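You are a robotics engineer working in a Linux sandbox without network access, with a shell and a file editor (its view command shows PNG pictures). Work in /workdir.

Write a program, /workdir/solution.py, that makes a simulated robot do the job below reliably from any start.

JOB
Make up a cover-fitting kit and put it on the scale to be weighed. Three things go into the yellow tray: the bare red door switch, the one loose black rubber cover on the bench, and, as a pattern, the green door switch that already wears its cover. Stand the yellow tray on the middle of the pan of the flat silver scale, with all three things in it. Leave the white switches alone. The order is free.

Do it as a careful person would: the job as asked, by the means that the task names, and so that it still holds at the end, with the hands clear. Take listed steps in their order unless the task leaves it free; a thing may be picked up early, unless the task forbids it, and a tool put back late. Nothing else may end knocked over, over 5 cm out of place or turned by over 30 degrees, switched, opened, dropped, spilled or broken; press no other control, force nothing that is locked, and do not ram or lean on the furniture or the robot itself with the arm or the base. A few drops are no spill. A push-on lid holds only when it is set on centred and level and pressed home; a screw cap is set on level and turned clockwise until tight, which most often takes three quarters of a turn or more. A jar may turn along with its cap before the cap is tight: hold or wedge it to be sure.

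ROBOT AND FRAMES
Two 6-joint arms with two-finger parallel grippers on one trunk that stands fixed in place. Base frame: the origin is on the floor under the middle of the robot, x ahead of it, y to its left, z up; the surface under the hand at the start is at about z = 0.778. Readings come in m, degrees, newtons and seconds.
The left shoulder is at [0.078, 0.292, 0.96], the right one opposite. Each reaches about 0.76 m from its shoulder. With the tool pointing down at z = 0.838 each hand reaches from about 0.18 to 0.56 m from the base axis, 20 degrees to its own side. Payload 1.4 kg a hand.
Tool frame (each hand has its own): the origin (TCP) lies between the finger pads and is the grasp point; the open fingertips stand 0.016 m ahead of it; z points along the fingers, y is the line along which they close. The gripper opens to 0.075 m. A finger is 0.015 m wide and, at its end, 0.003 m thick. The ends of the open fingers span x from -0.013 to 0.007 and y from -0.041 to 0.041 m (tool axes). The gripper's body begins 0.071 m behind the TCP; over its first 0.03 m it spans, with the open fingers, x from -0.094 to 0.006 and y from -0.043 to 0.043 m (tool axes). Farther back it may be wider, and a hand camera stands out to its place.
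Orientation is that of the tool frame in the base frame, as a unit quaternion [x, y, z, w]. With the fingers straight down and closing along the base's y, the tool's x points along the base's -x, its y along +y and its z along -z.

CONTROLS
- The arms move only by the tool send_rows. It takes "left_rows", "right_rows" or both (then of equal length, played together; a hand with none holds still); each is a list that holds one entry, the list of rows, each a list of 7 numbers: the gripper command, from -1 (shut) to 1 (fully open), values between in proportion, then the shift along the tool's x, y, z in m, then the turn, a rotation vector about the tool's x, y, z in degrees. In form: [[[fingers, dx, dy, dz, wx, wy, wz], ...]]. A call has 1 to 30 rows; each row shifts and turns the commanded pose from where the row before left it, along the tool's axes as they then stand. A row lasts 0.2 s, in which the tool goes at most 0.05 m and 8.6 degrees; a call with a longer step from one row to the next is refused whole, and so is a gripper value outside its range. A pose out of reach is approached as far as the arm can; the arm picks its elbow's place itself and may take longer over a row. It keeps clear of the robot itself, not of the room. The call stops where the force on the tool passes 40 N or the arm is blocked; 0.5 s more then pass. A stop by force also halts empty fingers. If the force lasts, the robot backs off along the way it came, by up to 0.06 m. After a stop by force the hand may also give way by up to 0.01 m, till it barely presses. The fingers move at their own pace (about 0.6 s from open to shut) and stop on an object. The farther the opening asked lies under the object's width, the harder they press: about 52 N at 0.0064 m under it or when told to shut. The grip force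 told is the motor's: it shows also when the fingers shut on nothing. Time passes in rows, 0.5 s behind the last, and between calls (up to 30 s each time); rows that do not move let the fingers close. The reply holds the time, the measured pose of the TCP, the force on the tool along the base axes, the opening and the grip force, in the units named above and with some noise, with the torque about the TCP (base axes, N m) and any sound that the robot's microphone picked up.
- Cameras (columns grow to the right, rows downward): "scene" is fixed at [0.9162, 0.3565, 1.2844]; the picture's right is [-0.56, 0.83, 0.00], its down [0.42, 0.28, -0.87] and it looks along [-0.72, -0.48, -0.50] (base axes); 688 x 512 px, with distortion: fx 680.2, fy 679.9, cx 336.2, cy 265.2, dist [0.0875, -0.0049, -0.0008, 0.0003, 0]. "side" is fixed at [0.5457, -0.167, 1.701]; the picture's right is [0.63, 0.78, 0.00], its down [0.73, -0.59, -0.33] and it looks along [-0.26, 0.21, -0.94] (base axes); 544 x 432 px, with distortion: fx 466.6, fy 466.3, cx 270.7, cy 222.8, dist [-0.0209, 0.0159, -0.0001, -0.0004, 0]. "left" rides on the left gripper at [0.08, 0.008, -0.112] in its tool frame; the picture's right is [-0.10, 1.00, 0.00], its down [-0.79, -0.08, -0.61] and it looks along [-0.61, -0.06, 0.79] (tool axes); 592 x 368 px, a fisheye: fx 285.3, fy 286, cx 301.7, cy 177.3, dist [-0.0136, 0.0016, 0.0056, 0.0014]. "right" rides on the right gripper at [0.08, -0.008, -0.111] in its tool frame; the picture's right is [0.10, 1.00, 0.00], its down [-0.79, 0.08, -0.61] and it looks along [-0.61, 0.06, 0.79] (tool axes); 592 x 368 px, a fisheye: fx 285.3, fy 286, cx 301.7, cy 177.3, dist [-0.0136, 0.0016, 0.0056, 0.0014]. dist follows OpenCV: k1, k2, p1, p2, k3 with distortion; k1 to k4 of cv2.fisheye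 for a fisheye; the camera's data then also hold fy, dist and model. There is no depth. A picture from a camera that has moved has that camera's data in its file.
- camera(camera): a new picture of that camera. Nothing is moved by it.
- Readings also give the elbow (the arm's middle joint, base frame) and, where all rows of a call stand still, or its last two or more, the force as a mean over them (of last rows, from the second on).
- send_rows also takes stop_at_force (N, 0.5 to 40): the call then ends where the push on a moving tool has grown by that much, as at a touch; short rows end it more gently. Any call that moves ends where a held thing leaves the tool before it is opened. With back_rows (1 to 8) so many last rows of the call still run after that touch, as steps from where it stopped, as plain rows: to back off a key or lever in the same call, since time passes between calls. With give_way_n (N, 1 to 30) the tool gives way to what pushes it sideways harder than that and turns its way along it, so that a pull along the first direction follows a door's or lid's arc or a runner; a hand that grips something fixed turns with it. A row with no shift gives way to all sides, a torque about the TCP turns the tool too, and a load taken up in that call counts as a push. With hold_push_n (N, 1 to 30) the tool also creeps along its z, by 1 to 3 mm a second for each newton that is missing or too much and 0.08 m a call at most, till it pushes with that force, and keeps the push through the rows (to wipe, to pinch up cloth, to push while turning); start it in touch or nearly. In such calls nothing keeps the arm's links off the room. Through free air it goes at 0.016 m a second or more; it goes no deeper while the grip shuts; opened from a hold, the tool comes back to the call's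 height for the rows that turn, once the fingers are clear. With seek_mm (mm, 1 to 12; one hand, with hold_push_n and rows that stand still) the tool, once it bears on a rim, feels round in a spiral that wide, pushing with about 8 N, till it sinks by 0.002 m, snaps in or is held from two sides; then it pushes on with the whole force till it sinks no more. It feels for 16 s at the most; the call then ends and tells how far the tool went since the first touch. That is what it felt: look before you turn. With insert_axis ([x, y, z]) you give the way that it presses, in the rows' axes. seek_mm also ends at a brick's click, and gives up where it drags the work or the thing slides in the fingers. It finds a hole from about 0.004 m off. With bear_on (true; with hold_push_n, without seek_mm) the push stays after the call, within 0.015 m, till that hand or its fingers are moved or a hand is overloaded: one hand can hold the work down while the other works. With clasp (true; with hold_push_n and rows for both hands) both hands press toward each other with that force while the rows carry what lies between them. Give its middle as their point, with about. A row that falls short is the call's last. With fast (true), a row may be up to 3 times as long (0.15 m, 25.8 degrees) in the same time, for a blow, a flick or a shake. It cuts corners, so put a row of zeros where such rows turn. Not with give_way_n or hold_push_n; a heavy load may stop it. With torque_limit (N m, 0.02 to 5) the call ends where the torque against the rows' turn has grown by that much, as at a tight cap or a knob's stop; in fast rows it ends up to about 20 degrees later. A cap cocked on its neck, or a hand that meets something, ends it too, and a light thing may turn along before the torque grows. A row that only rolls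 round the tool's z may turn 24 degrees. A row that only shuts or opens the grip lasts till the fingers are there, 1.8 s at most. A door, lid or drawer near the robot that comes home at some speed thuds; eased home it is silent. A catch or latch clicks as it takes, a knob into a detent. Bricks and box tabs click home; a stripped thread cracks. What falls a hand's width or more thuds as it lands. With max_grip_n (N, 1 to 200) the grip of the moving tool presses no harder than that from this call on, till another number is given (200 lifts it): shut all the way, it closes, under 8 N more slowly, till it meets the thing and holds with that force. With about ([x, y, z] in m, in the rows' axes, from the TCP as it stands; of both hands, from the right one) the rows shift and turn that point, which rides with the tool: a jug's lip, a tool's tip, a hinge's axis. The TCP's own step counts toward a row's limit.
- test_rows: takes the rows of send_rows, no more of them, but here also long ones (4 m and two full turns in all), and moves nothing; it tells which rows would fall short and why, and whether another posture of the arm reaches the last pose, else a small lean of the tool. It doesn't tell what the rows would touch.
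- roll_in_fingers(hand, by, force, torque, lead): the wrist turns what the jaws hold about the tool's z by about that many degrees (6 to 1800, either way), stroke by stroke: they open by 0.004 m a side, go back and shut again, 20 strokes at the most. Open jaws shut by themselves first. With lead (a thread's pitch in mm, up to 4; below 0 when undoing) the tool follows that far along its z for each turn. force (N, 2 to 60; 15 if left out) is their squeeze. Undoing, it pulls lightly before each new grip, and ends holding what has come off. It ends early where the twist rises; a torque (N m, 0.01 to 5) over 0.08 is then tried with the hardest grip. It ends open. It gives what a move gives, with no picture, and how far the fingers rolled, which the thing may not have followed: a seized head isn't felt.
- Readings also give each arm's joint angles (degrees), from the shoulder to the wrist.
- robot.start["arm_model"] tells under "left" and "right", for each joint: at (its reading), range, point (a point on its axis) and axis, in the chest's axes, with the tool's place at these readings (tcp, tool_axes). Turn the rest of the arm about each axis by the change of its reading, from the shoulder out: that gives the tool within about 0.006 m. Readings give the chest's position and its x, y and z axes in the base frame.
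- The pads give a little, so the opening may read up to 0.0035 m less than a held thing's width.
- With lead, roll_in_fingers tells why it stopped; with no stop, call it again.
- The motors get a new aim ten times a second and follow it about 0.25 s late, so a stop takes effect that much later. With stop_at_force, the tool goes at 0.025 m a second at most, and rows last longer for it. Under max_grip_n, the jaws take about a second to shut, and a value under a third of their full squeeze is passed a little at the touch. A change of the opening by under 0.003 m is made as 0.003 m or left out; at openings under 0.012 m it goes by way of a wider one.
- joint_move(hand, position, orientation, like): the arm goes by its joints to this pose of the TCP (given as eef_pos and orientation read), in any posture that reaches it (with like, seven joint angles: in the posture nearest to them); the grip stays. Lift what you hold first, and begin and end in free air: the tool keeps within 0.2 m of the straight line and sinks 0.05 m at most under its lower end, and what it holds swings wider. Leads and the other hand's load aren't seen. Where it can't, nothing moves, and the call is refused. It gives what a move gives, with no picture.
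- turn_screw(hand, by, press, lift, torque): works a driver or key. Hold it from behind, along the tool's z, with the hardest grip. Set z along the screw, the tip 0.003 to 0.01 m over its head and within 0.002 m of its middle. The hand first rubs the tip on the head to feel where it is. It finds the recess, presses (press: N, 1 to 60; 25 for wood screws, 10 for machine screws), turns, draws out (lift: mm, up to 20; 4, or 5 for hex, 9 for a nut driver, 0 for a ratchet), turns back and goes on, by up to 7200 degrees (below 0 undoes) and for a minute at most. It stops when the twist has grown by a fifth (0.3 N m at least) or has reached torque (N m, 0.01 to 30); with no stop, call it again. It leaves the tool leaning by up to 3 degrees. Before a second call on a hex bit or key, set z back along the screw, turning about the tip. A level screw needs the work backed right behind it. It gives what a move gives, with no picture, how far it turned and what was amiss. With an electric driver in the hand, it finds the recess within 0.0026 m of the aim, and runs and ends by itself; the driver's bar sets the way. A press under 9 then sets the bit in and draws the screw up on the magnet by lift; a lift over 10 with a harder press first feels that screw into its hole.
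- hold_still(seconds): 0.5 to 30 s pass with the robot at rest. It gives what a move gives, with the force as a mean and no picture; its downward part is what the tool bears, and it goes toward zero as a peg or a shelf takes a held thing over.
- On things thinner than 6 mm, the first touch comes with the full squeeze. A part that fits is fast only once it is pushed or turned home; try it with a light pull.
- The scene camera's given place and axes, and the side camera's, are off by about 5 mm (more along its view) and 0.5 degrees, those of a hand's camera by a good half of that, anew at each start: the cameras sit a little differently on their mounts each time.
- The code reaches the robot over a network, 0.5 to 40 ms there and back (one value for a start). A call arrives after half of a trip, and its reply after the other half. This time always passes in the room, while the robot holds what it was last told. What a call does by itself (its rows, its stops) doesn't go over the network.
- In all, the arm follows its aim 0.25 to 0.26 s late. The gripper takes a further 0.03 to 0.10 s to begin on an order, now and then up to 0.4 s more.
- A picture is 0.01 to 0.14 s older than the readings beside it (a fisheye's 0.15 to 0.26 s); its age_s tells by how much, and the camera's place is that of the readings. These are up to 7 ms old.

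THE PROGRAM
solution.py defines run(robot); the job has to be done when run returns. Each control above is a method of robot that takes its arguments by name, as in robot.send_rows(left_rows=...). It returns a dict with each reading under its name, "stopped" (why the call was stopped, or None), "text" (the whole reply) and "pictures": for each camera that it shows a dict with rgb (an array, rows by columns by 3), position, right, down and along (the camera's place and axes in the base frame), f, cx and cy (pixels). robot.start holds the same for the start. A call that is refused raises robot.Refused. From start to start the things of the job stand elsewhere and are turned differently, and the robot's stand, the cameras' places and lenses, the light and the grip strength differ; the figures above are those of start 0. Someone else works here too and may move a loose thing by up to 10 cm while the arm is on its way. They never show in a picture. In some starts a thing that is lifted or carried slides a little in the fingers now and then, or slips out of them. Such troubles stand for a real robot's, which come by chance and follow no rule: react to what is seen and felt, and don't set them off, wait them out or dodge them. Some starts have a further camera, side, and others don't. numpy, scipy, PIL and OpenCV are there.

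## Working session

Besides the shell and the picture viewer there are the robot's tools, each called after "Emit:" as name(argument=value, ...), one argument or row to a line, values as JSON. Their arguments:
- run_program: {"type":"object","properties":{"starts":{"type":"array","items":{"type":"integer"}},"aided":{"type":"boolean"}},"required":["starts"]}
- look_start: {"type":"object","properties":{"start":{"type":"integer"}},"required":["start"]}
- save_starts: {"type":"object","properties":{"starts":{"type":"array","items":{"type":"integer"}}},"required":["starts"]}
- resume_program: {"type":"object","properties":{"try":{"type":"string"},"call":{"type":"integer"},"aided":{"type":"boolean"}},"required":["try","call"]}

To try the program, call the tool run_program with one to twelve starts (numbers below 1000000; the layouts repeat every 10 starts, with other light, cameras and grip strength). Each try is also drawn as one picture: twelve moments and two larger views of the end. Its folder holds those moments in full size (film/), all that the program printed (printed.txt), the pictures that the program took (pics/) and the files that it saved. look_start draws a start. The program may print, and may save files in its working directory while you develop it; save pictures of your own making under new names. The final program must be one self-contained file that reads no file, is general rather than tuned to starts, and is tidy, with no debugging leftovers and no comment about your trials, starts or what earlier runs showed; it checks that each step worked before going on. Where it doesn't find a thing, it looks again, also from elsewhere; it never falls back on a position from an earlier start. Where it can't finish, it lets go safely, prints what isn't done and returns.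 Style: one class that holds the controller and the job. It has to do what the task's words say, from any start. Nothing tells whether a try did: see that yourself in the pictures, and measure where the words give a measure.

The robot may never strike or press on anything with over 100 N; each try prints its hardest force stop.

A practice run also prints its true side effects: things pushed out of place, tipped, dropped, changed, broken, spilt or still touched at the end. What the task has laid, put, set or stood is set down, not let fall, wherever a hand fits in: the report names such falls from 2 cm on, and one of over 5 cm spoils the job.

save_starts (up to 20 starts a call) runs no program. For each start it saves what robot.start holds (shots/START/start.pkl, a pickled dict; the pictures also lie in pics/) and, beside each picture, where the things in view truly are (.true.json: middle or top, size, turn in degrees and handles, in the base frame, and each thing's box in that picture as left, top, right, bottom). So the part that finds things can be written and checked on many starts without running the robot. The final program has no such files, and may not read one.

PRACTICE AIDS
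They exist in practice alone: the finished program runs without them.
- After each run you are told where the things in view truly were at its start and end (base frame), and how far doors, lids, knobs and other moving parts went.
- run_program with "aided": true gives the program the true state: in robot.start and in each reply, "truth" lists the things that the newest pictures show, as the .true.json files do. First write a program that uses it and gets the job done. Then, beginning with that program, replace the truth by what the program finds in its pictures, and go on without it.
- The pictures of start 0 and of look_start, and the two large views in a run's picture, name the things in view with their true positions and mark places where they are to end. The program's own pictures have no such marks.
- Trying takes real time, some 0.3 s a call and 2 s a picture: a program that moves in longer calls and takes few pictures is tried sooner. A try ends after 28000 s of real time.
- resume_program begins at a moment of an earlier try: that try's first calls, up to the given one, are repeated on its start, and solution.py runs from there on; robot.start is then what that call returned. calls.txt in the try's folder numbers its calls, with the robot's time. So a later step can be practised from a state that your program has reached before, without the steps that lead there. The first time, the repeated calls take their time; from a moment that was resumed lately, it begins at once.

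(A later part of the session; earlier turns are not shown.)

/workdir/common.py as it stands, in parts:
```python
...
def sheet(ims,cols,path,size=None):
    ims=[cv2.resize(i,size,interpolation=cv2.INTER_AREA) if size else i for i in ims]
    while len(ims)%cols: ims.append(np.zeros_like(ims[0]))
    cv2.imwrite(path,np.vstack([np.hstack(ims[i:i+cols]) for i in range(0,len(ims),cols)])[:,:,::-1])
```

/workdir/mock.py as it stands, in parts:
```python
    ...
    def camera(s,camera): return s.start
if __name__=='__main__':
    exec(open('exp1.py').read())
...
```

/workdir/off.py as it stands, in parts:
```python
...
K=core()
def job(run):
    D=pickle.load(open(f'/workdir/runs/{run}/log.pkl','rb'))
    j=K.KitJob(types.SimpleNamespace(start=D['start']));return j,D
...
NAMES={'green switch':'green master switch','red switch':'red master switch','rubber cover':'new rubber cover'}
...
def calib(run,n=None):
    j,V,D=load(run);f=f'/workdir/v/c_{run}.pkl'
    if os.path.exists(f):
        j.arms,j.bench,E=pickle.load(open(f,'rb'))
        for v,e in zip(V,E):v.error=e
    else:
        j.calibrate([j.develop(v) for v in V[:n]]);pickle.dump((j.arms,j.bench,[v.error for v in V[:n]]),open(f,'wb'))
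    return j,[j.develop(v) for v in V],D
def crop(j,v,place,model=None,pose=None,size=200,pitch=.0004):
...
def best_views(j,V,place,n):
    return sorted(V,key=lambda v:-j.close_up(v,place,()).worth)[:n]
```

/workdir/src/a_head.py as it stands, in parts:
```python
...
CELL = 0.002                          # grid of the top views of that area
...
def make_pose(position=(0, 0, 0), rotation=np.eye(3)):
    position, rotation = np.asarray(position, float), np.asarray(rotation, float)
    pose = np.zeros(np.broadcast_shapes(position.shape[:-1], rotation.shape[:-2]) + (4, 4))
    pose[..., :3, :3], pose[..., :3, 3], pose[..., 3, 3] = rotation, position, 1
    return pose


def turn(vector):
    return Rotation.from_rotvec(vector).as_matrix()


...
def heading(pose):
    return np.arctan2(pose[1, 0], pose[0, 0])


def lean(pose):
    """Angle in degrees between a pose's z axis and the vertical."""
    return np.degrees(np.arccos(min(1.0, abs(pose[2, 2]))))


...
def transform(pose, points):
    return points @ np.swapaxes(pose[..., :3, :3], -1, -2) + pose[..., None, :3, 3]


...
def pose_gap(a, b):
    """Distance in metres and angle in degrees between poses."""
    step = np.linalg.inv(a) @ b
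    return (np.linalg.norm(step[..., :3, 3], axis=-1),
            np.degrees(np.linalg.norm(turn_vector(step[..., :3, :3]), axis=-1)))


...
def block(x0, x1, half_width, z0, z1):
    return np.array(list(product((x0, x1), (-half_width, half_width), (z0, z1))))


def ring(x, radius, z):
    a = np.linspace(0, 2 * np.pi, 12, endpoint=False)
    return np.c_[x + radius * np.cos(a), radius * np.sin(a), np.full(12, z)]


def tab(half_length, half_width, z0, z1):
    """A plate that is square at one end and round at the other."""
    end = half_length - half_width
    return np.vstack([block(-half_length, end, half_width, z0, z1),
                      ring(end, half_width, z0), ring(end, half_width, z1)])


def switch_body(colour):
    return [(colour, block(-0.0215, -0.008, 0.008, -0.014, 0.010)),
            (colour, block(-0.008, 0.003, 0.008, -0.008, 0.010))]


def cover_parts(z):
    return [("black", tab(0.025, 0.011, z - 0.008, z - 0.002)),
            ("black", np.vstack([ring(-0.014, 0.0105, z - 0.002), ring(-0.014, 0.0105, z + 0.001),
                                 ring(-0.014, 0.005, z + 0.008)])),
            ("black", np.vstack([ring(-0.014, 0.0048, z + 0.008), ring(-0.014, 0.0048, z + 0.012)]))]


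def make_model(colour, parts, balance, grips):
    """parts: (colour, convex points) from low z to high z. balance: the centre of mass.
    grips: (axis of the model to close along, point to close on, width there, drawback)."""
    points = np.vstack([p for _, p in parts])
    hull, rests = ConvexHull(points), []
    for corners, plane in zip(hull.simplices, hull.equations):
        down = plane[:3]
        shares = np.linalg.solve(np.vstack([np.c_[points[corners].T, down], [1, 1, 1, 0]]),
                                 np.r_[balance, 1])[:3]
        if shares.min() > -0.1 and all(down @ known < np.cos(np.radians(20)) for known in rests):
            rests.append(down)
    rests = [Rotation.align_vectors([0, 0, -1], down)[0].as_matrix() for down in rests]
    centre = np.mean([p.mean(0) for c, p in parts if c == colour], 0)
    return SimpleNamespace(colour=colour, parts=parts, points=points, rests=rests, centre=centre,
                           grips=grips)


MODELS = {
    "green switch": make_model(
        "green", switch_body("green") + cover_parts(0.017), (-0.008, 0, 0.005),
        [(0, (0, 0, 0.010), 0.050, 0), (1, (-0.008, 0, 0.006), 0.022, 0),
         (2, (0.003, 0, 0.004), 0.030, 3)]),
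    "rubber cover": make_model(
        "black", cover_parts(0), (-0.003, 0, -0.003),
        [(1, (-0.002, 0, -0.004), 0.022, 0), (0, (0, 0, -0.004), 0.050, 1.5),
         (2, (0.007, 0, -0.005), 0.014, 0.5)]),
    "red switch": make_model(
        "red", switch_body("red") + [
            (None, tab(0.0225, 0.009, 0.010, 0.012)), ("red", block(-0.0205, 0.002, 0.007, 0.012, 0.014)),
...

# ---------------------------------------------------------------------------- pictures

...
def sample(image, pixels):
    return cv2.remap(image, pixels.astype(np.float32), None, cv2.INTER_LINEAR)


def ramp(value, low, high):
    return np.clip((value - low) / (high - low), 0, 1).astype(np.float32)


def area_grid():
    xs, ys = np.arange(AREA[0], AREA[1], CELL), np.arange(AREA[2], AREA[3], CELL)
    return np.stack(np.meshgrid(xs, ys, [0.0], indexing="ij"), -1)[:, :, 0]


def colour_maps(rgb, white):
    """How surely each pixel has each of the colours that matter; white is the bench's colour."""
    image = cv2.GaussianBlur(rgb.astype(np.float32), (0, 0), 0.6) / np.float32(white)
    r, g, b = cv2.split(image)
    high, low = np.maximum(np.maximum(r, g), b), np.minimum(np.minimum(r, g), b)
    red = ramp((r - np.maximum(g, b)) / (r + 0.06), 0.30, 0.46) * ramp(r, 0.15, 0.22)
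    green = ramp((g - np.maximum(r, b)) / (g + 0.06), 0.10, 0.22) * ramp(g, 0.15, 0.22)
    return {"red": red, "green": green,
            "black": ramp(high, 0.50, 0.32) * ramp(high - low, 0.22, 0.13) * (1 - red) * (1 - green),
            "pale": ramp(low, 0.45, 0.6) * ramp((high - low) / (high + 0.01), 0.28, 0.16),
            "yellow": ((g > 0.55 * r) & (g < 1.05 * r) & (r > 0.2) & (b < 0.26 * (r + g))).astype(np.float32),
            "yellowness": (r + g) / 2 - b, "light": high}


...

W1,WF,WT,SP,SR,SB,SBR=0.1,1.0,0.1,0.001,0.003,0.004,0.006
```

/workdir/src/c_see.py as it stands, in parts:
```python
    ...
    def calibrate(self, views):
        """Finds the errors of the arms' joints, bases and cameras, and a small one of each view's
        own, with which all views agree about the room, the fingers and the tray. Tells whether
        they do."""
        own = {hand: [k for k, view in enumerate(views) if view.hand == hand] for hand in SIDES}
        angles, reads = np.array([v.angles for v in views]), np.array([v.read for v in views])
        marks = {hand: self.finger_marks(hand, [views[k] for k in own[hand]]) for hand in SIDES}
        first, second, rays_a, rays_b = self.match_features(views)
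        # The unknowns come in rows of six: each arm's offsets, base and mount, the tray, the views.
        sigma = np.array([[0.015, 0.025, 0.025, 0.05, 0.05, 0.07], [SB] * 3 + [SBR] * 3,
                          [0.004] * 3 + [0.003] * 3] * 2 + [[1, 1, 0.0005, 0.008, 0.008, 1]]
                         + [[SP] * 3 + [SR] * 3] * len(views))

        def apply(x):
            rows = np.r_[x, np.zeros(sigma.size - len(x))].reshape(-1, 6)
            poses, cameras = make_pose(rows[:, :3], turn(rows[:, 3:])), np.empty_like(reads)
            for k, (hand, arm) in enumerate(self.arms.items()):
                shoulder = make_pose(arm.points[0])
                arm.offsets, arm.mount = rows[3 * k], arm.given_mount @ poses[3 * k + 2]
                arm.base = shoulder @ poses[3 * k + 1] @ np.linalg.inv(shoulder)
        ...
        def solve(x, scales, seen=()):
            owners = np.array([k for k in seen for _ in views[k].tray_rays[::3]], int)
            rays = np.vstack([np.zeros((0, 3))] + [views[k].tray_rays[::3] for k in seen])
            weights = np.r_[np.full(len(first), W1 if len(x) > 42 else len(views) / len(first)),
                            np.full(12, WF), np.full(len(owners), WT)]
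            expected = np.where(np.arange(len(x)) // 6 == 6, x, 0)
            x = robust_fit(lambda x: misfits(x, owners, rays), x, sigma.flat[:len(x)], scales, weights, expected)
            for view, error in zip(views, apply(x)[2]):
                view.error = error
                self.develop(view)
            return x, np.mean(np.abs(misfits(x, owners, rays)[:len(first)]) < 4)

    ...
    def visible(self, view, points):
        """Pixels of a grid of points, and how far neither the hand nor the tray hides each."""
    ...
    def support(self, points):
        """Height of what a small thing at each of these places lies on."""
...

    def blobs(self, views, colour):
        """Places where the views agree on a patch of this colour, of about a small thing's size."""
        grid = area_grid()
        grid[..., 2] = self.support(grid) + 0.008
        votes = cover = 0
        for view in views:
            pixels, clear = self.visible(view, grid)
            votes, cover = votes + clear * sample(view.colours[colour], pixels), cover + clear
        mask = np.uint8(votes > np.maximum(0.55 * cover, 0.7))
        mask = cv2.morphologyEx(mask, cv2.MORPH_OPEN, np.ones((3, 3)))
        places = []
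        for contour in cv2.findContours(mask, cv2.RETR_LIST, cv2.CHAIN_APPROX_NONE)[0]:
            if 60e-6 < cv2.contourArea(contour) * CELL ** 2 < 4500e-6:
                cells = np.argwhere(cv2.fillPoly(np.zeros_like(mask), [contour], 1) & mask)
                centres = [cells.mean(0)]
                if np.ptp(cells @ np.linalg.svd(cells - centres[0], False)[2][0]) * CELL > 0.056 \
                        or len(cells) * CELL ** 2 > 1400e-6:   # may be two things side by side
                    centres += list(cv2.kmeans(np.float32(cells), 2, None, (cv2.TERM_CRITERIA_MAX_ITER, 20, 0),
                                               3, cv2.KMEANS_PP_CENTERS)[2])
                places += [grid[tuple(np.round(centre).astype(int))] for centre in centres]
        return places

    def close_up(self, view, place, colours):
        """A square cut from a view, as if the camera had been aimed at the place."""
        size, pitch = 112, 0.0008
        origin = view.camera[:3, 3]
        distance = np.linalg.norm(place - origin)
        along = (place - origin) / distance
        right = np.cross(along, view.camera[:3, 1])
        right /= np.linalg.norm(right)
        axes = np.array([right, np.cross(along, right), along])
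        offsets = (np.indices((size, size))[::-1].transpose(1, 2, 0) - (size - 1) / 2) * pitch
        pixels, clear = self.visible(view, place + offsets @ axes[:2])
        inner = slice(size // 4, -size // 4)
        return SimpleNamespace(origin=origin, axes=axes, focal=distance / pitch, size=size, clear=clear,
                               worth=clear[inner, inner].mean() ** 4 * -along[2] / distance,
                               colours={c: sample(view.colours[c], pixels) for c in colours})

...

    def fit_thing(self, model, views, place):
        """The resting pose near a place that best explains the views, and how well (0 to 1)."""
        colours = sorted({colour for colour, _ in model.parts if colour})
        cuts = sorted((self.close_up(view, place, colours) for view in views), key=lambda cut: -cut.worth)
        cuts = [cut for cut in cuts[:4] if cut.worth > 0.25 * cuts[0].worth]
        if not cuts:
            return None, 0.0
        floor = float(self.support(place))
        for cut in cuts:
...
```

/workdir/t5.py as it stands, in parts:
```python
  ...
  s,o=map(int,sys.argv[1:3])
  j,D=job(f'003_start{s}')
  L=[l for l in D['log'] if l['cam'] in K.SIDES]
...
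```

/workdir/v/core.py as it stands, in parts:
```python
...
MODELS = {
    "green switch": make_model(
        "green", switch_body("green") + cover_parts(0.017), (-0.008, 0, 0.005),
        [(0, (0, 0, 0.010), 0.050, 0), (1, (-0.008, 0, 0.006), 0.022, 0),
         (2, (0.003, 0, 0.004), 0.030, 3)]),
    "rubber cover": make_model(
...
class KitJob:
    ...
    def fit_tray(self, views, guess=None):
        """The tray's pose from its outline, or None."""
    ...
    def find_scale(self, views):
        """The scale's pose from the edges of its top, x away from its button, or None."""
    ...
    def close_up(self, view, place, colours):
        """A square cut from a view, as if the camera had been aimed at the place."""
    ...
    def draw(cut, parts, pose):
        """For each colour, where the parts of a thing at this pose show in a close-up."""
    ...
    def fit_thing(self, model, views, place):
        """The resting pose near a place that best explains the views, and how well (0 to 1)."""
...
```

View /workdir/v/a.png

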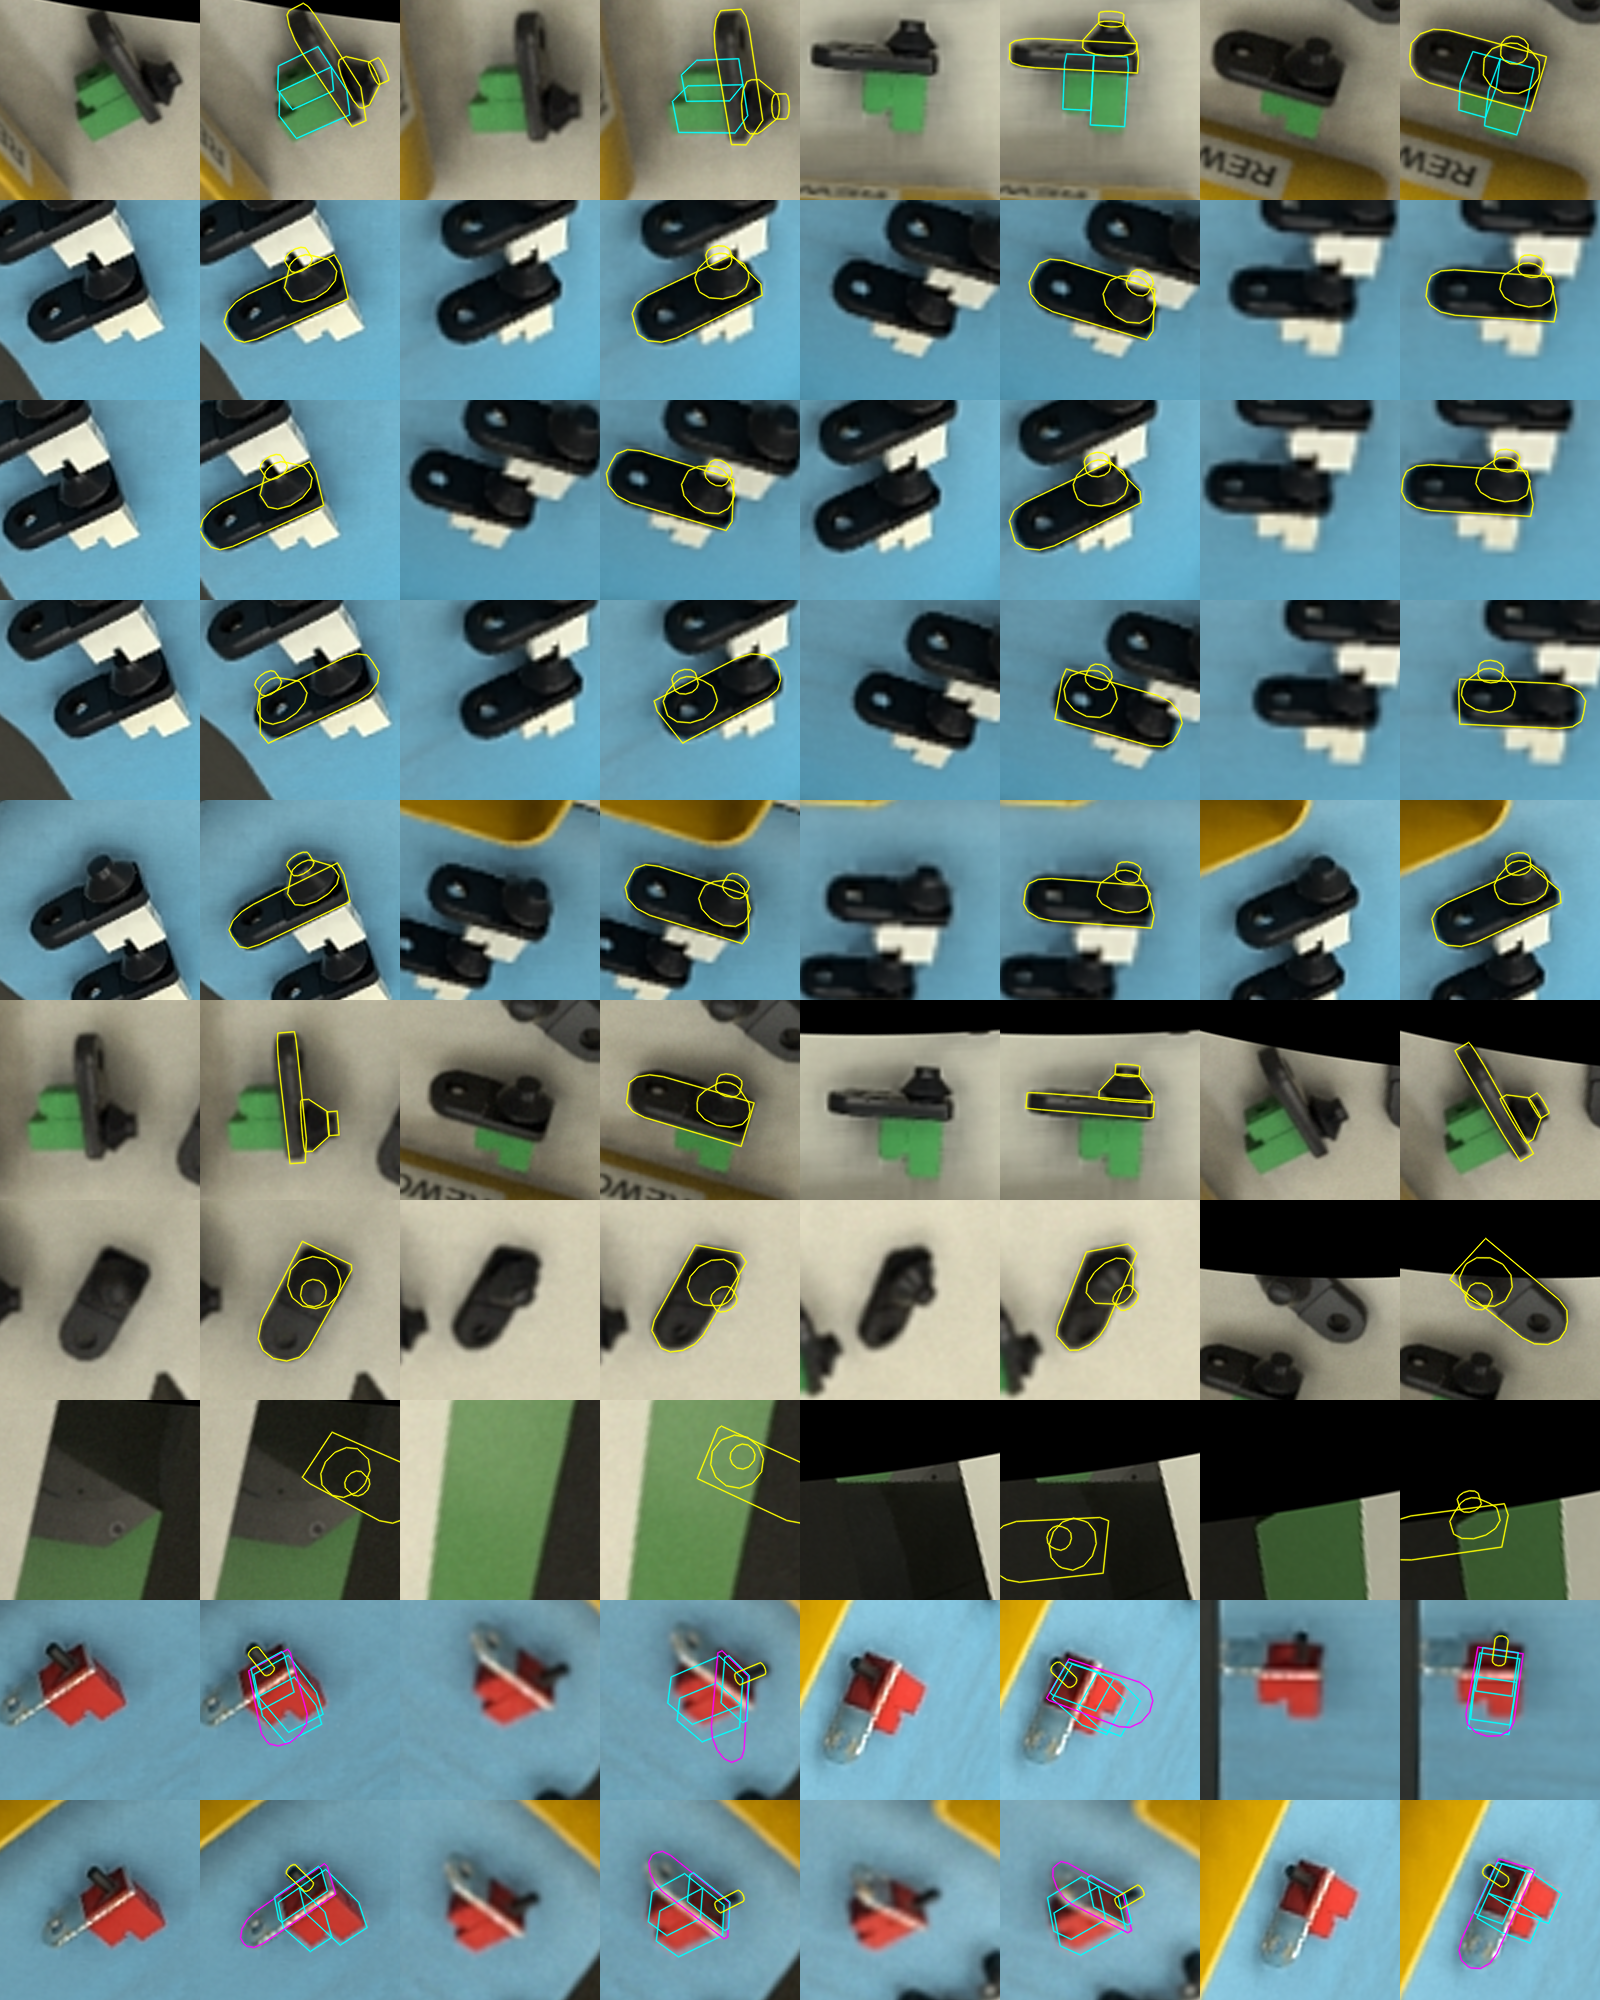

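```bash
cd /workdir; export OMP_NUM_THREADS=1; cat > t7.py <<'E'
from off import *
from common import sheet
j,V,D=calib('004_start8',14);V=V[:14]
for t in D['start']['truth']:
    if any(k in t['name'] for k in('red','green','boot','new')) or t.get('centre',[0])[0] in(.552,.324): print(t)
j.tray=j.fit_tray(V);j.scale=j.find_scale(V)
ims=[];m=K.MODELS['red switch']
pl=np.array([.572,.066,.786]);p,q=j.fit_thing(m,V,pl);print(p,q)
print([np.degrees(np.arccos(r[2])).round(0) for r in m.rests])
for v in best_views(j,V,pl,6):
    c=j.close_up(v,pl,['black','red']);d=j.draw(c,m.parts,p)
    f=lambda d:cv2.resize(np.uint8(255*np.dstack([d['red'],d['black'],1-c.clear]))[21:-21,21:-21],(280,280),interpolation=0)[::-1,::-1]
    ims+=[crop(j,v,pl,size=280,pitch=.0002),crop(j,v,pl,m,p,280,.0002),f(c.colours),f(d)]
sheet(ims,4,'v/a.png')
E
python t7.py
```

```text
{'name': 'red master switch', 'centre': [0.572, 0.046, 0.788], 'size': [0.045, 0.018, 0.028], 'yaw': -90.0, 'tilt': 85, 'foot_top_z': [0.778, 0.798]}
{'name': 'new rubber cover', 'centre': [0.281, 0.106, 0.786], 'size': [0.05, 0.022, 0.015], 'yaw': 62.0, 'tilt': 0, 'foot_top_z': [0.778, 0.793]}
{'name': 'green master switch', 'centre': [0.341, 0.086, 0.789], 'size': [0.045, 0.018, 0.028], 'yaw': -90.0, 'tilt': 90, 'foot_top_z': [0.78, 0.798]}
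{'name': "cover's boot", 'centre': [0.275, 0.094, 0.796], 'handles': [[0.275, 0.094, 0.798]], 'moves': 'slides', 'axis': [0.0, 0.0, -1.0], 'now': 0.0, 'shut_open': [0.0, 0.004]}
{'name': 'rubber cover', 'centre': [0.324, 0.086, 0.789], 'size': [0.05, 0.022, 0.015], 'yaw': -90.0, 'tilt': 90, 'foot_top_z': [0.778, 0.8]}
{'name': 'switch plunger', 'centre': [0.552, 0.06, 0.789], 'handles': [[0.547, 0.06, 0.79]], 'moves': 'slides', 'axis': [1.0, 0.0, -0.08], 'now': 0.0, 'shut_open': [0.0, 0.001]}
{'name': 'covered door switch', 'centre': [0.581, 0.151, 0.791], 'size': [0.045, 0.018, 0.028], 'yaw': -90.0, 'tilt': 90, 'foot_top_z': [0.782, 0.8]}
{'name': 'covered door switch', 'centre': [0.626, 0.143, 0.791], 'size': [0.045, 0.018, 0.028], 'yaw': -90.0, 'tilt': 90, 'foot_top_z': [0.782, 0.8]}
[[ 0.035  0.042 -0.999  0.568]
 [-0.999  0.001 -0.035  0.062]
 [ 0.     0.999  0.042  0.787]
 [ 0.     0.     0.     1.   ]] 0.5220701075589855
[array([133.,  90.,  43.]), array([ 25.,  90., 115.]), array([ 2., 90., 88.]), array([ 90., 178.,  88.]), array([90.,  2., 88.]), array([90., 90.,  0.]), array([111.,  85., 158.])]
```

View /workdir/v/a.png

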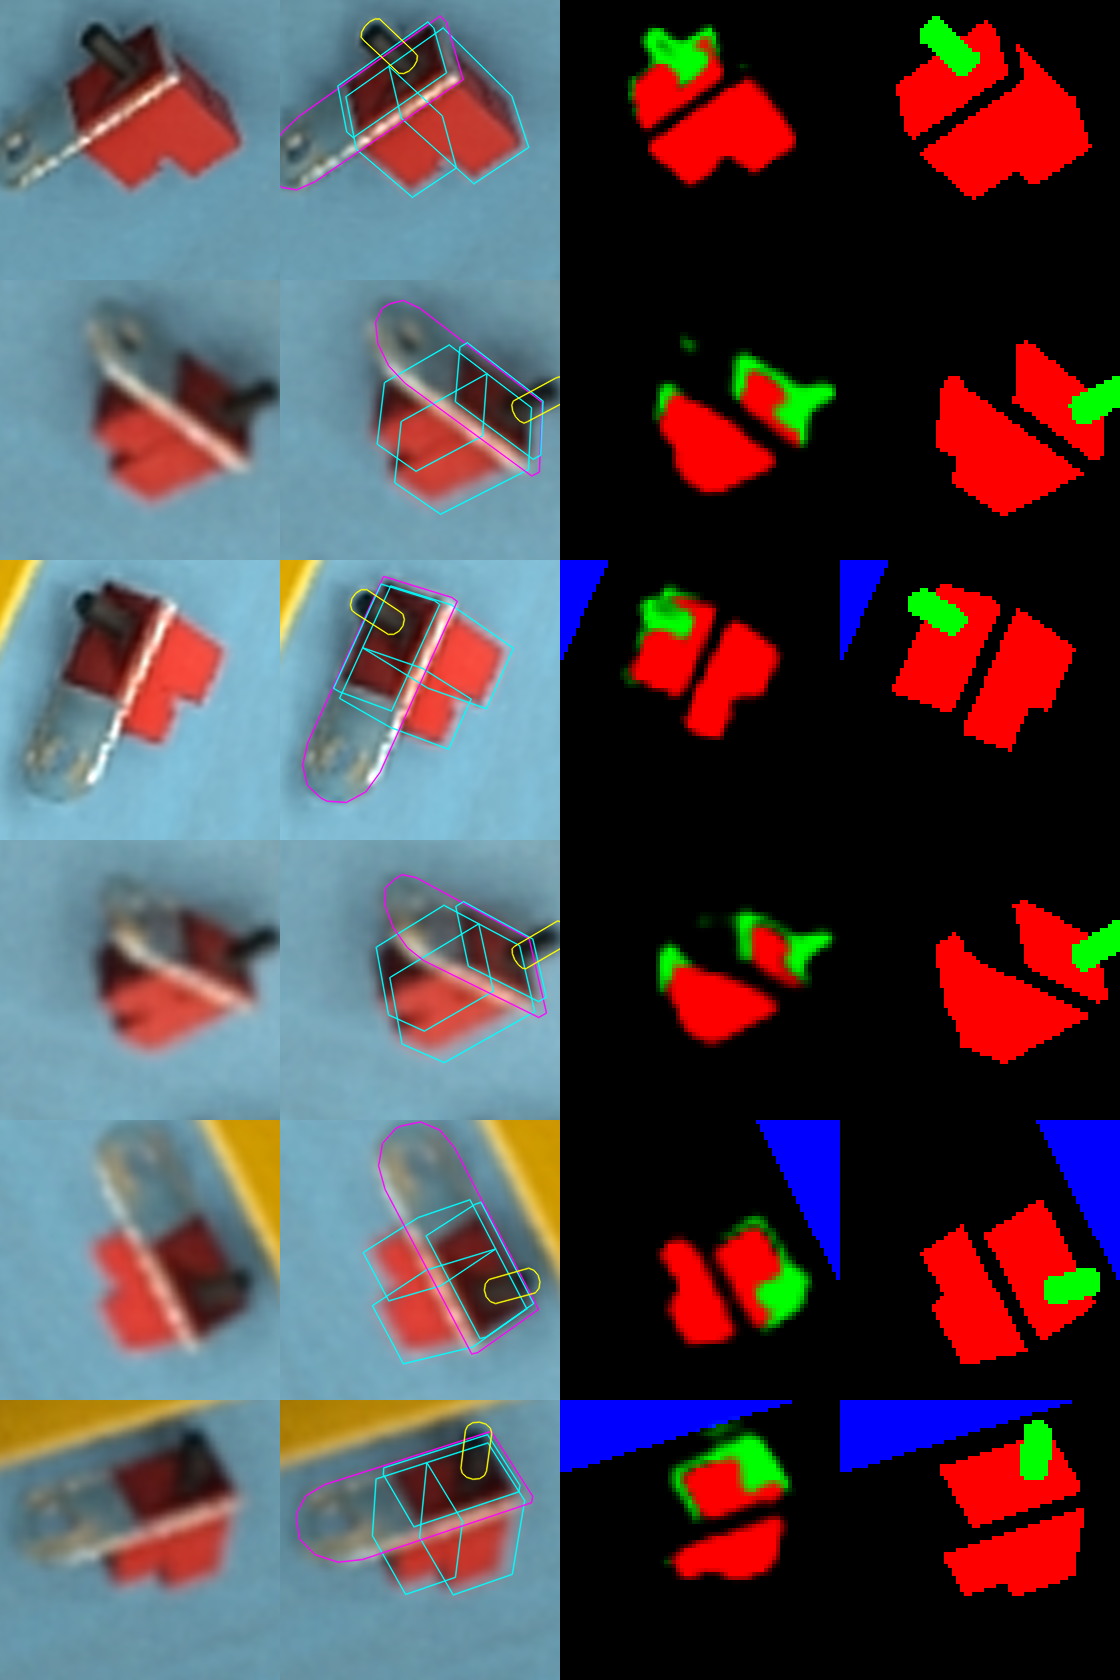

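```bash
cd /workdir; export OMP_NUM_THREADS=1; python - <<'E'
s=open('src/a_head.py').read()
a=s.index('def switch_body');b=s.index('# ---------------------------------------------------------------------------- pictures')
s=s[:a]+'''def switch_body(colour):
    return [(colour, block(-0.021, -0.008, 0.0075, -0.013, 0.010)),
            (colour, block(-0.008, 0.002, 0.0075, -0.007, 0.010))]


def cover_parts(z):
    return [("black", tab(0.0245, 0.0105, z - 0.0075, z - 0.002)),
            ("black", np.vstack([ring(-0.014, 0.010, z - 0.002), ring(-0.014, 0.010, z + 0.001),
                                 ring(-0.014, 0.005, z + 0.007)])),
            ("black", np.vstack([ring(-0.014, 0.0045, z + 0.007), ring(-0.014, 0.0045, z + 0.011)]))]


def make_model(colour, parts, balance, grips=(), patch=None):
    """parts: (colour, convex points) from low z to high z. balance: the centre of mass.
    grips: (axis of the model to close along, point to close on, width there, drawback).
    patch: the colour by which it is first spotted, if not its main one."""
    points = np.vstack([p for _, p in parts])
    hull, rests = ConvexHull(points), []
    for corners, plane in zip(hull.simplices, hull.equations):
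        down = plane[:3]
        shares = np.linalg.solve(np.vstack([np.c_[points[corners].T, down], [1, 1, 1, 0]]),
                                 np.r_[balance, 1])[:3]
        if shares.min() > -0.1 and all(down @ known < np.cos(np.radians(20)) for known in rests):
            rests.append(down)
    rests = [Rotation.align_vectors([0, 0, -1], down)[0].as_matrix() for down in rests]
    centre = np.mean([p.mean(0) for c, p in parts if c == (patch or colour)][:2 - (patch is not None)], 0)
    return SimpleNamespace(colour=colour, parts=parts, points=points, rests=rests, centre=centre,
                           balance=np.array(balance), grips=grips)


MODELS = {
    "red switch": make_model(
        "red", switch_body("red") + [
            (None, tab(0.0225, 0.009, 0.010, 0.0118)), ("red", block(-0.021, 0.002, 0.0075, 0.0118, 0.0135)),
            ("black", np.vstack([ring(-0.014, 0.0025, 0.0135), ring(-0.014, 0.0025, 0.024)]))],
        (-0.008, 0, 0.004),
        [(0, (0, 0, 0.008), 0.045, 0), (1, (-0.010, 0, 0.002), 0.018, 0),
         (2, (-0.002, 0, 0.001), 0.030, 3)]),
    "green switch": make_model(
        "green", switch_body("green") + cover_parts(0.017), (-0.008, 0, 0.005),
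        [(0, (0, 0, 0.010), 0.050, 0), (1, (-0.008, 0, 0.006), 0.022, 0),
         (2, (0.003, 0, 0.004), 0.030, 3)]),
    "rubber cover": make_model(
        "black", cover_parts(0), (-0.003, 0, -0.003),
        [(1, (-0.004, 0, -0.004), 0.022, 0), (0, (0, 0, -0.004), 0.050, 1.5),
         (2, (0.007, 0, -0.005), 0.014, 0.5)], patch="black"),
}
# Switches that wear a cover, to tell their covers from the loose one.
WEARERS = [make_model(colour, switch_body(colour) + cover_parts(0.017), (-0.008, 0, 0.005), patch="black")
           for colour in ("green", "pale")]


'''+s[b:]
s=s.replace('''red = ramp((r - np.maximum(g, b)) / (r + 0.06), 0.30, 0.46) * ramp(r, 0.15, 0.22)''','''red = ramp((r - g - 0.6 * np.maximum(g - b, 0)) / (r + 0.06), 0.14, 0.30) * ramp(r, 0.10, 0.17)''')
s=s.replace("W1,WF,WT,SP,SR,SB,SBR=0.1,1.0,0.1,0.001,0.003,0.004,0.006\n","").rstrip()+"\n"
open('src/a_head.py','w').write(s)

s=open('src/c_see.py').read()
s=s.replace("[SB] * 3 + [SBR] * 3","[0.004] * 3 + [0.006] * 3").replace("[SP] * 3 + [SR] * 3","[0.001] * 3 + [0.003] * 3").replace("W1 if","0.1 if").replace("np.full(12, WF), np.full(len(owners), WT)","np.ones(12), np.full(len(owners), 0.1)")
a=s.index('    def blobs(');b=s.index('    def close_up(')
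s=s[:a]+'''    def blobs(self, views, colour):
        """Places on the bench where the views agree on a patch of this colour, of about a small
        thing's size."""
        grid = area_grid()
        grid[..., 2] = self.support(grid) + 0.008
        votes = off_bench = cover = 0
        for view in views:
            pixels, clear = self.visible(view, grid)
            votes, cover = votes + clear * sample(view.colours[colour], pixels), cover + clear
            off_bench = off_bench + clear * sample(view.colours["black"] + view.colours["green"], pixels)
        mask = np.uint8(votes > np.maximum(0.55 * cover, 0.7))
        mask = cv2.morphologyEx(cv2.morphologyEx(mask, cv2.MORPH_CLOSE, np.ones((3, 3))), cv2.MORPH_OPEN, np.ones((3, 3)))
        places = []
        for contour in cv2.findContours(mask, cv2.RETR_LIST, cv2.CHAIN_APPROX_NONE)[0]:
            patch = cv2.fillPoly(np.zeros_like(mask), [contour], 1) & mask
            around = cv2.dilate(patch, np.ones((25, 25))) > cv2.dilate(patch, np.ones((9, 9)))
            if not 60e-6 < patch.sum() * CELL ** 2 < 4500e-6 or off_bench[around].sum() > 0.5 * cover[around].sum():
                continue
            cells = np.argwhere(patch)
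            centres = [cells.mean(0)]
            if np.ptp(cells @ np.linalg.svd(cells - centres[0], False)[2][0]) * CELL > 0.056 \\
                    or len(cells) * CELL ** 2 > 1400e-6:   # may be two things side by side
                centres += list(cv2.kmeans(np.float32(cells), 2, None, (cv2.TERM_CRITERIA_MAX_ITER, 20, 0),
                                           3, cv2.KMEANS_PP_CENTERS)[2])
            places += [grid[tuple(np.round(centre).astype(int))] for centre in centres]
        return places

'''+s[b:]
a=s.index('    def fit_thing(')
s=s[:a]+'''    def fit_thing(self, model, views, place, before=None):
        """The resting pose near a place that best explains the views, and how well (0 to 1). Low
        poses are favoured, and so is the way it lay before."""
        colours = sorted({colour for colour, _ in model.parts if colour})
        cuts = sorted((self.close_up(view, place, colours) for view in views), key=lambda cut: -cut.worth)
        cuts = [cut for cut in cuts[:4] if cut.worth > 0.25 * cuts[0].worth]
        if not cuts:
            return None, 0.0
        floor = float(self.support(place))
        for cut in cuts:
            cut.gains = {c: cut.clear * (cut.colours[c] + sum(cut.colours.values()) - 1) for c in colours}

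        def resting(rest, x):
            rotation = turn([0, 0, x[2]]) @ rest
            position = np.r_[x[:2] - (rotation @ model.centre)[:2], floor - (model.points @ rotation[2]).min()]
            return make_pose(position, rotation)

        def favour(pose):
            same = before is not None and pose_gap(pose, before)[1] < 25
            return 1 + 0.1 * same - 8 * (pose[2, 3] + pose[2, :3] @ model.balance - floor)

        def rough(rest, yaw):
            pose = resting(rest, np.r_[place[:2], yaw])
            return favour(pose) * sum(
                sum(cv2.matchTemplate(cut.gains[c], drawn[10:-10, 10:-10], cv2.TM_CCORR)
                    for c, drawn in self.draw(cut, model.parts, pose).items()).max() for cut in cuts)

        def cost(x, rest):
            pose = resting(rest, x)
            stray = 1e5 * max(0.0, np.hypot(*(x[:2] - place[:2])) - 0.018)
            return stray - sum(np.vdot(cut.gains[c], drawn) for cut in cuts
                               for c, drawn in self.draw(cut, model.parts, pose).items())

        guesses = sorted(product(model.rests, np.radians(np.arange(0, 360, 15))), key=lambda g: -rough(*g))
        fits = []
        for rest, yaw in guesses[:6]:
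            x = np.r_[place[:2], yaw]
            fit = minimize(cost, x, args=(rest,), method="Nelder-Mead", options={
                "initial_simplex": np.vstack([x, x + np.diag([0.004, 0.004, 0.15])]), "maxfev": 90})
            fits.append((fit.fun * favour(resting(rest, fit.x)), resting(rest, fit.x)))
        pose = min(fits, key=lambda fit: fit[0])[1]
        overlap, shown = np.zeros((2, 2)), np.zeros(2)
        for cut in cuts:
            masks = self.draw(cut, model.parts, pose)
            whole = sum(masks.values())
            around = cv2.dilate(whole, np.ones((13, 13))) * cut.clear
            shown += [(whole * cut.clear).sum(), whole.sum()]
            for k, pair in enumerate([(whole, np.minimum(sum(cut.colours.values()), 1)),
                                      (masks[model.colour], cut.colours[model.colour])]):
                overlap[k] += [(np.minimum(*pair) * around).sum(), (np.maximum(*pair) * around).sum()]
        outline, main = overlap[:, 0] / (overlap[:, 1] + 1)
        return pose, min(outline, main + 0.15) * min(1, 1.6 * shown[0] / (shown[1] + 1))

    def is_worn(self, views, cover):
        """Whether a cover at this pose sits on a switch, green or white."""
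        place = transform(cover, MODELS["rubber cover"].centre[None])[0]
        for model in WEARERS:
            pose, match = self.fit_thing(model, views, place)
            if match > 0.6 and np.linalg.norm(transform(pose, model.centre[None])[0] - place) < 0.016:
                return True
        return False

    def find(self, name, views, within=np.inf):
        """The pose of a small thing in these views, anywhere or within a distance of where it was
        last seen; None if it isn't there."""
        model, before, found = MODELS[name], self.things.get(name), []
        for place in self.blobs(views, model.colour):
            if before is None or np.hypot(*(place[:2] - before[:2, 3])) < within:
                pose, match = self.fit_thing(model, views, place, before)
                if match > 0.58:
                    found.append((match - 0.1 * (name == "rubber cover" and lean(pose) > 45), pose))
        for _, pose in sorted(found, key=lambda fit: -fit[0]):
            if name != "rubber cover" or not self.is_worn(views, pose):
                return pose
        return None
'''
open('src/c_see.py','w').write(s)
E
cat > t6.py <<'E'
from off import *
from common import sheet
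def report(j,V):
  for n,m in K.MODELS.items():
    for pl in j.blobs(V,m.colour):
        t=time.time();p,q=j.fit_thing(m,V,pl)
        if p is None: continue
        print('  ',n,pl,p[:3,3],np.degrees(K.heading(p)).round(0),K.lean(p).round(0),round(q,2),[round(float(j.fit_thing(w,V,K.transform(p,m.centre[None])[0])[1]),2) for w in K.WEARERS] if 'cover' in n and q>.5 else '',round(time.time()-t,1))
if __name__=='__main__':
  j,V,D=calib('004_start8',14);V=V[:14]
  j.tray=j.fit_tray(V);j.scale=j.find_scale(V);report(j,V)
  for s in (0,2,3):
    j,D=job(f'003_start{s}')
    L=[l for l in D['log'] if l['cam'] in K.SIDES]
    V=[view(j,l) for l in L[16:24]+L[26:34]];j.calibrate(V);j.tray=j.fit_tray(V);j.scale=j.find_scale(V);print(s,[(t['centre'],t['yaw']) for t in D['start']['truth'] if t['name'] in NAMES.values()]);report(j,V)
E
python t6.py
```

```text
   red switch [0.57  0.072 0.786] [0.568 0.061 0.786] -90.0 86.0 0.76  1.0
   green switch [ 0.36  -0.402  0.786] [ 0.379 -0.393  0.787] 54.0 82.0 0.48  0.2
   green switch [0.338 0.106 0.786] [0.333 0.095 0.787] -87.0 82.0 0.82  0.9
   rubber cover [0.742 0.33  0.786] [0.749 0.333 0.785] 46.0 22.0 0.55 [0.15, 0.5] 2.2
   rubber cover [0.678 0.396 0.786] [0.681 0.402 0.785] 48.0 22.0 0.4  0.6
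   rubber cover [0.628 0.414 0.786] [0.627 0.418 0.788] -111.0 81.0 0.57 [0.15, 0.54] 2.2
   rubber cover [0.614 0.164 0.786] [0.604 0.162 0.788] 93.0 81.0 0.78 [0.15, 0.54] 2.3
   rubber cover [0.61  0.152 0.786] [0.604 0.159 0.788] -90.0 81.0 0.8 [0.15, 0.57] 2.3
   rubber cover [0.616 0.174 0.786] [0.604 0.162 0.788] 94.0 81.0 0.78 [0.15, 0.54] 2.3
   rubber cover [0.564 0.172 0.786] [0.567 0.169 0.788] 96.0 81.0 0.78 [0.15, 0.43] 2.4
   rubber cover [0.32  0.098 0.786] [0.318 0.094 0.788] -89.0 81.0 0.74 [0.82, 0.49] 2.4
   rubber cover [0.274 0.108 0.786] [0.274 0.113 0.785] 65.0 0.0 0.89 [0.15, 0.53] 2.2
0 [([0.572, 0.046, 0.788], -90.0), ([0.268, 0.062, 0.786], 112.0), ([0.341, 0.086, 0.789], -90.0)]
   red switch [0.576 0.06  0.786] [0.575 0.049 0.786] -90.0 86.0 0.83  1.0
   green switch [0.344 0.1   0.786] [0.342 0.088 0.787] -91.0 82.0 0.78  0.9
   green switch [ 0.308 -0.386  0.786] [ 0.321 -0.402  0.787] 2.0 82.0 0.47  0.4
   rubber cover [0.698 0.306 0.786] [0.725 0.307 0.785] 167.0 27.0 0.31  0.6
   rubber cover [0.648 0.404 0.786] [0.653 0.41  0.786] 50.0 45.0 0.56 [0.15, 0.58] 2.2
   rubber cover [0.62  0.152 0.786] [0.625 0.151 0.785] -83.0 0.0 0.78 [0.15, 0.67] 2.4
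   rubber cover [0.62  0.14  0.786] [0.613 0.147 0.788] -92.0 81.0 0.82 [0.15, 0.67] 2.3
   rubber cover [0.622 0.162 0.786] [0.625 0.155 0.785] 87.0 0.0 0.76 [0.15, 0.38] 2.3
   rubber cover [0.574 0.16  0.786] [0.568 0.155 0.788] -91.0 81.0 0.8 [0.15, 0.79] 2.4
   rubber cover [ 0.35  -0.408  0.786] [ 0.346 -0.417  0.788] -4.0 81.0 0.6 [0.15, 0.15] 0.6
   rubber cover [0.326 0.09  0.786] [0.324 0.087 0.788] -88.0 81.0 0.63 [0.77, 0.52] 2.4
   rubber cover [0.27  0.06  0.786] [0.269 0.063 0.785] 113.0 0.0 0.9 [0.15, 0.49] 2.4
2 [([0.622, 0.046, 0.788], -90.0), ([0.336, 0.07, 0.786], -104.0), ([0.391, 0.086, 0.789], -90.0)]
   red switch [0.62  0.054 0.786] [0.619 0.062 0.786] 82.0 86.0 0.75  1.0
   green switch [0.39  0.098 0.786] [0.383 0.085 0.787] -90.0 82.0 0.79  0.9
   green switch [ 0.234 -0.326  0.786] [ 0.223 -0.328  0.787] -99.0 82.0 0.35  0.9
   rubber cover [0.692 0.398 0.786] [0.698 0.398 0.786] 55.0 45.0 0.58 [0.15, 0.45] 2.3
   rubber cover [0.666 0.144 0.786] [0.656 0.142 0.788] 90.0 81.0 0.75 [0.15, 0.51] 2.3
   rubber cover [0.67  0.154 0.786] [0.657 0.142 0.788] 91.0 81.0 0.7 [0.15, 0.36] 2.3
   rubber cover [0.662 0.132 0.786] [0.661 0.141 0.785] -55.0 27.0 0.76 [0.15, 0.54] 2.3
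   rubber cover [0.62  0.152 0.786] [0.611 0.15  0.788] 94.0 81.0 0.74 [0.15, 0.47] 2.4
   rubber cover [0.62  0.162 0.786] [0.611 0.15  0.788] 95.0 81.0 0.74 [0.15, 0.45] 2.5
   rubber cover [0.62  0.14  0.786] [0.611 0.149 0.788] -92.0 81.0 0.81 [0.15, 0.77] 2.5
   rubber cover [0.37  0.088 0.786] [0.366 0.084 0.788] -90.0 81.0 0.7 [0.77, 0.58] 2.5
   rubber cover [0.328 0.068 0.786] [0.328 0.069 0.785] -104.0 0.0 0.83 [0.15, 0.52] 2.5
3 [([0.572, 0.046, 0.788], -90.0), ([0.261, 0.019, 0.786], 100.0), ([0.341, 0.086, 0.789], -90.0)]
   red switch [0.584 0.06  0.786] [0.582 0.05  0.786] -91.0 86.0 0.82  1.0
   green switch [0.352 0.1   0.786] [0.349 0.088 0.787] -90.0 82.0 0.77  0.9
   rubber cover [0.704 0.306 0.786] [0.732 0.3   0.788] -153.0 81.0 0.31  0.6
   rubber cover [0.648 0.354 0.786] [0.643 0.382 0.786] -93.0 45.0 0.47  0.6
   rubber cover [0.65  0.402 0.786] [0.657 0.406 0.786] 54.0 45.0 0.59 [0.15, 0.59] 2.3
   rubber cover [0.628 0.152 0.786] [0.631 0.151 0.785] -83.0 0.0 0.81 [0.15, 0.67] 2.4
   rubber cover [0.628 0.164 0.786] [0.632 0.154 0.785] 86.0 0.0 0.8 [0.15, 0.39] 2.4
   rubber cover [0.626 0.14  0.786] [0.631 0.152 0.785] -83.0 0.0 0.82 [0.15, 0.67] 2.4
   rubber cover [0.58  0.16  0.786] [0.585 0.161 0.785] -81.0 0.0 0.79 [0.15, 0.79] 2.4
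   rubber cover [0.334 0.09  0.786] [0.331 0.087 0.788] -88.0 81.0 0.65 [0.78, 0.52] 2.4
   rubber cover [ 0.34  -0.396  0.786] [ 0.338 -0.414  0.802] -174.0 81.0 0.31  0.4
   rubber cover [0.272 0.016 0.786] [0.27  0.02  0.785] 102.0 0.0 0.86 [0.15, 0.44] 1.3
```

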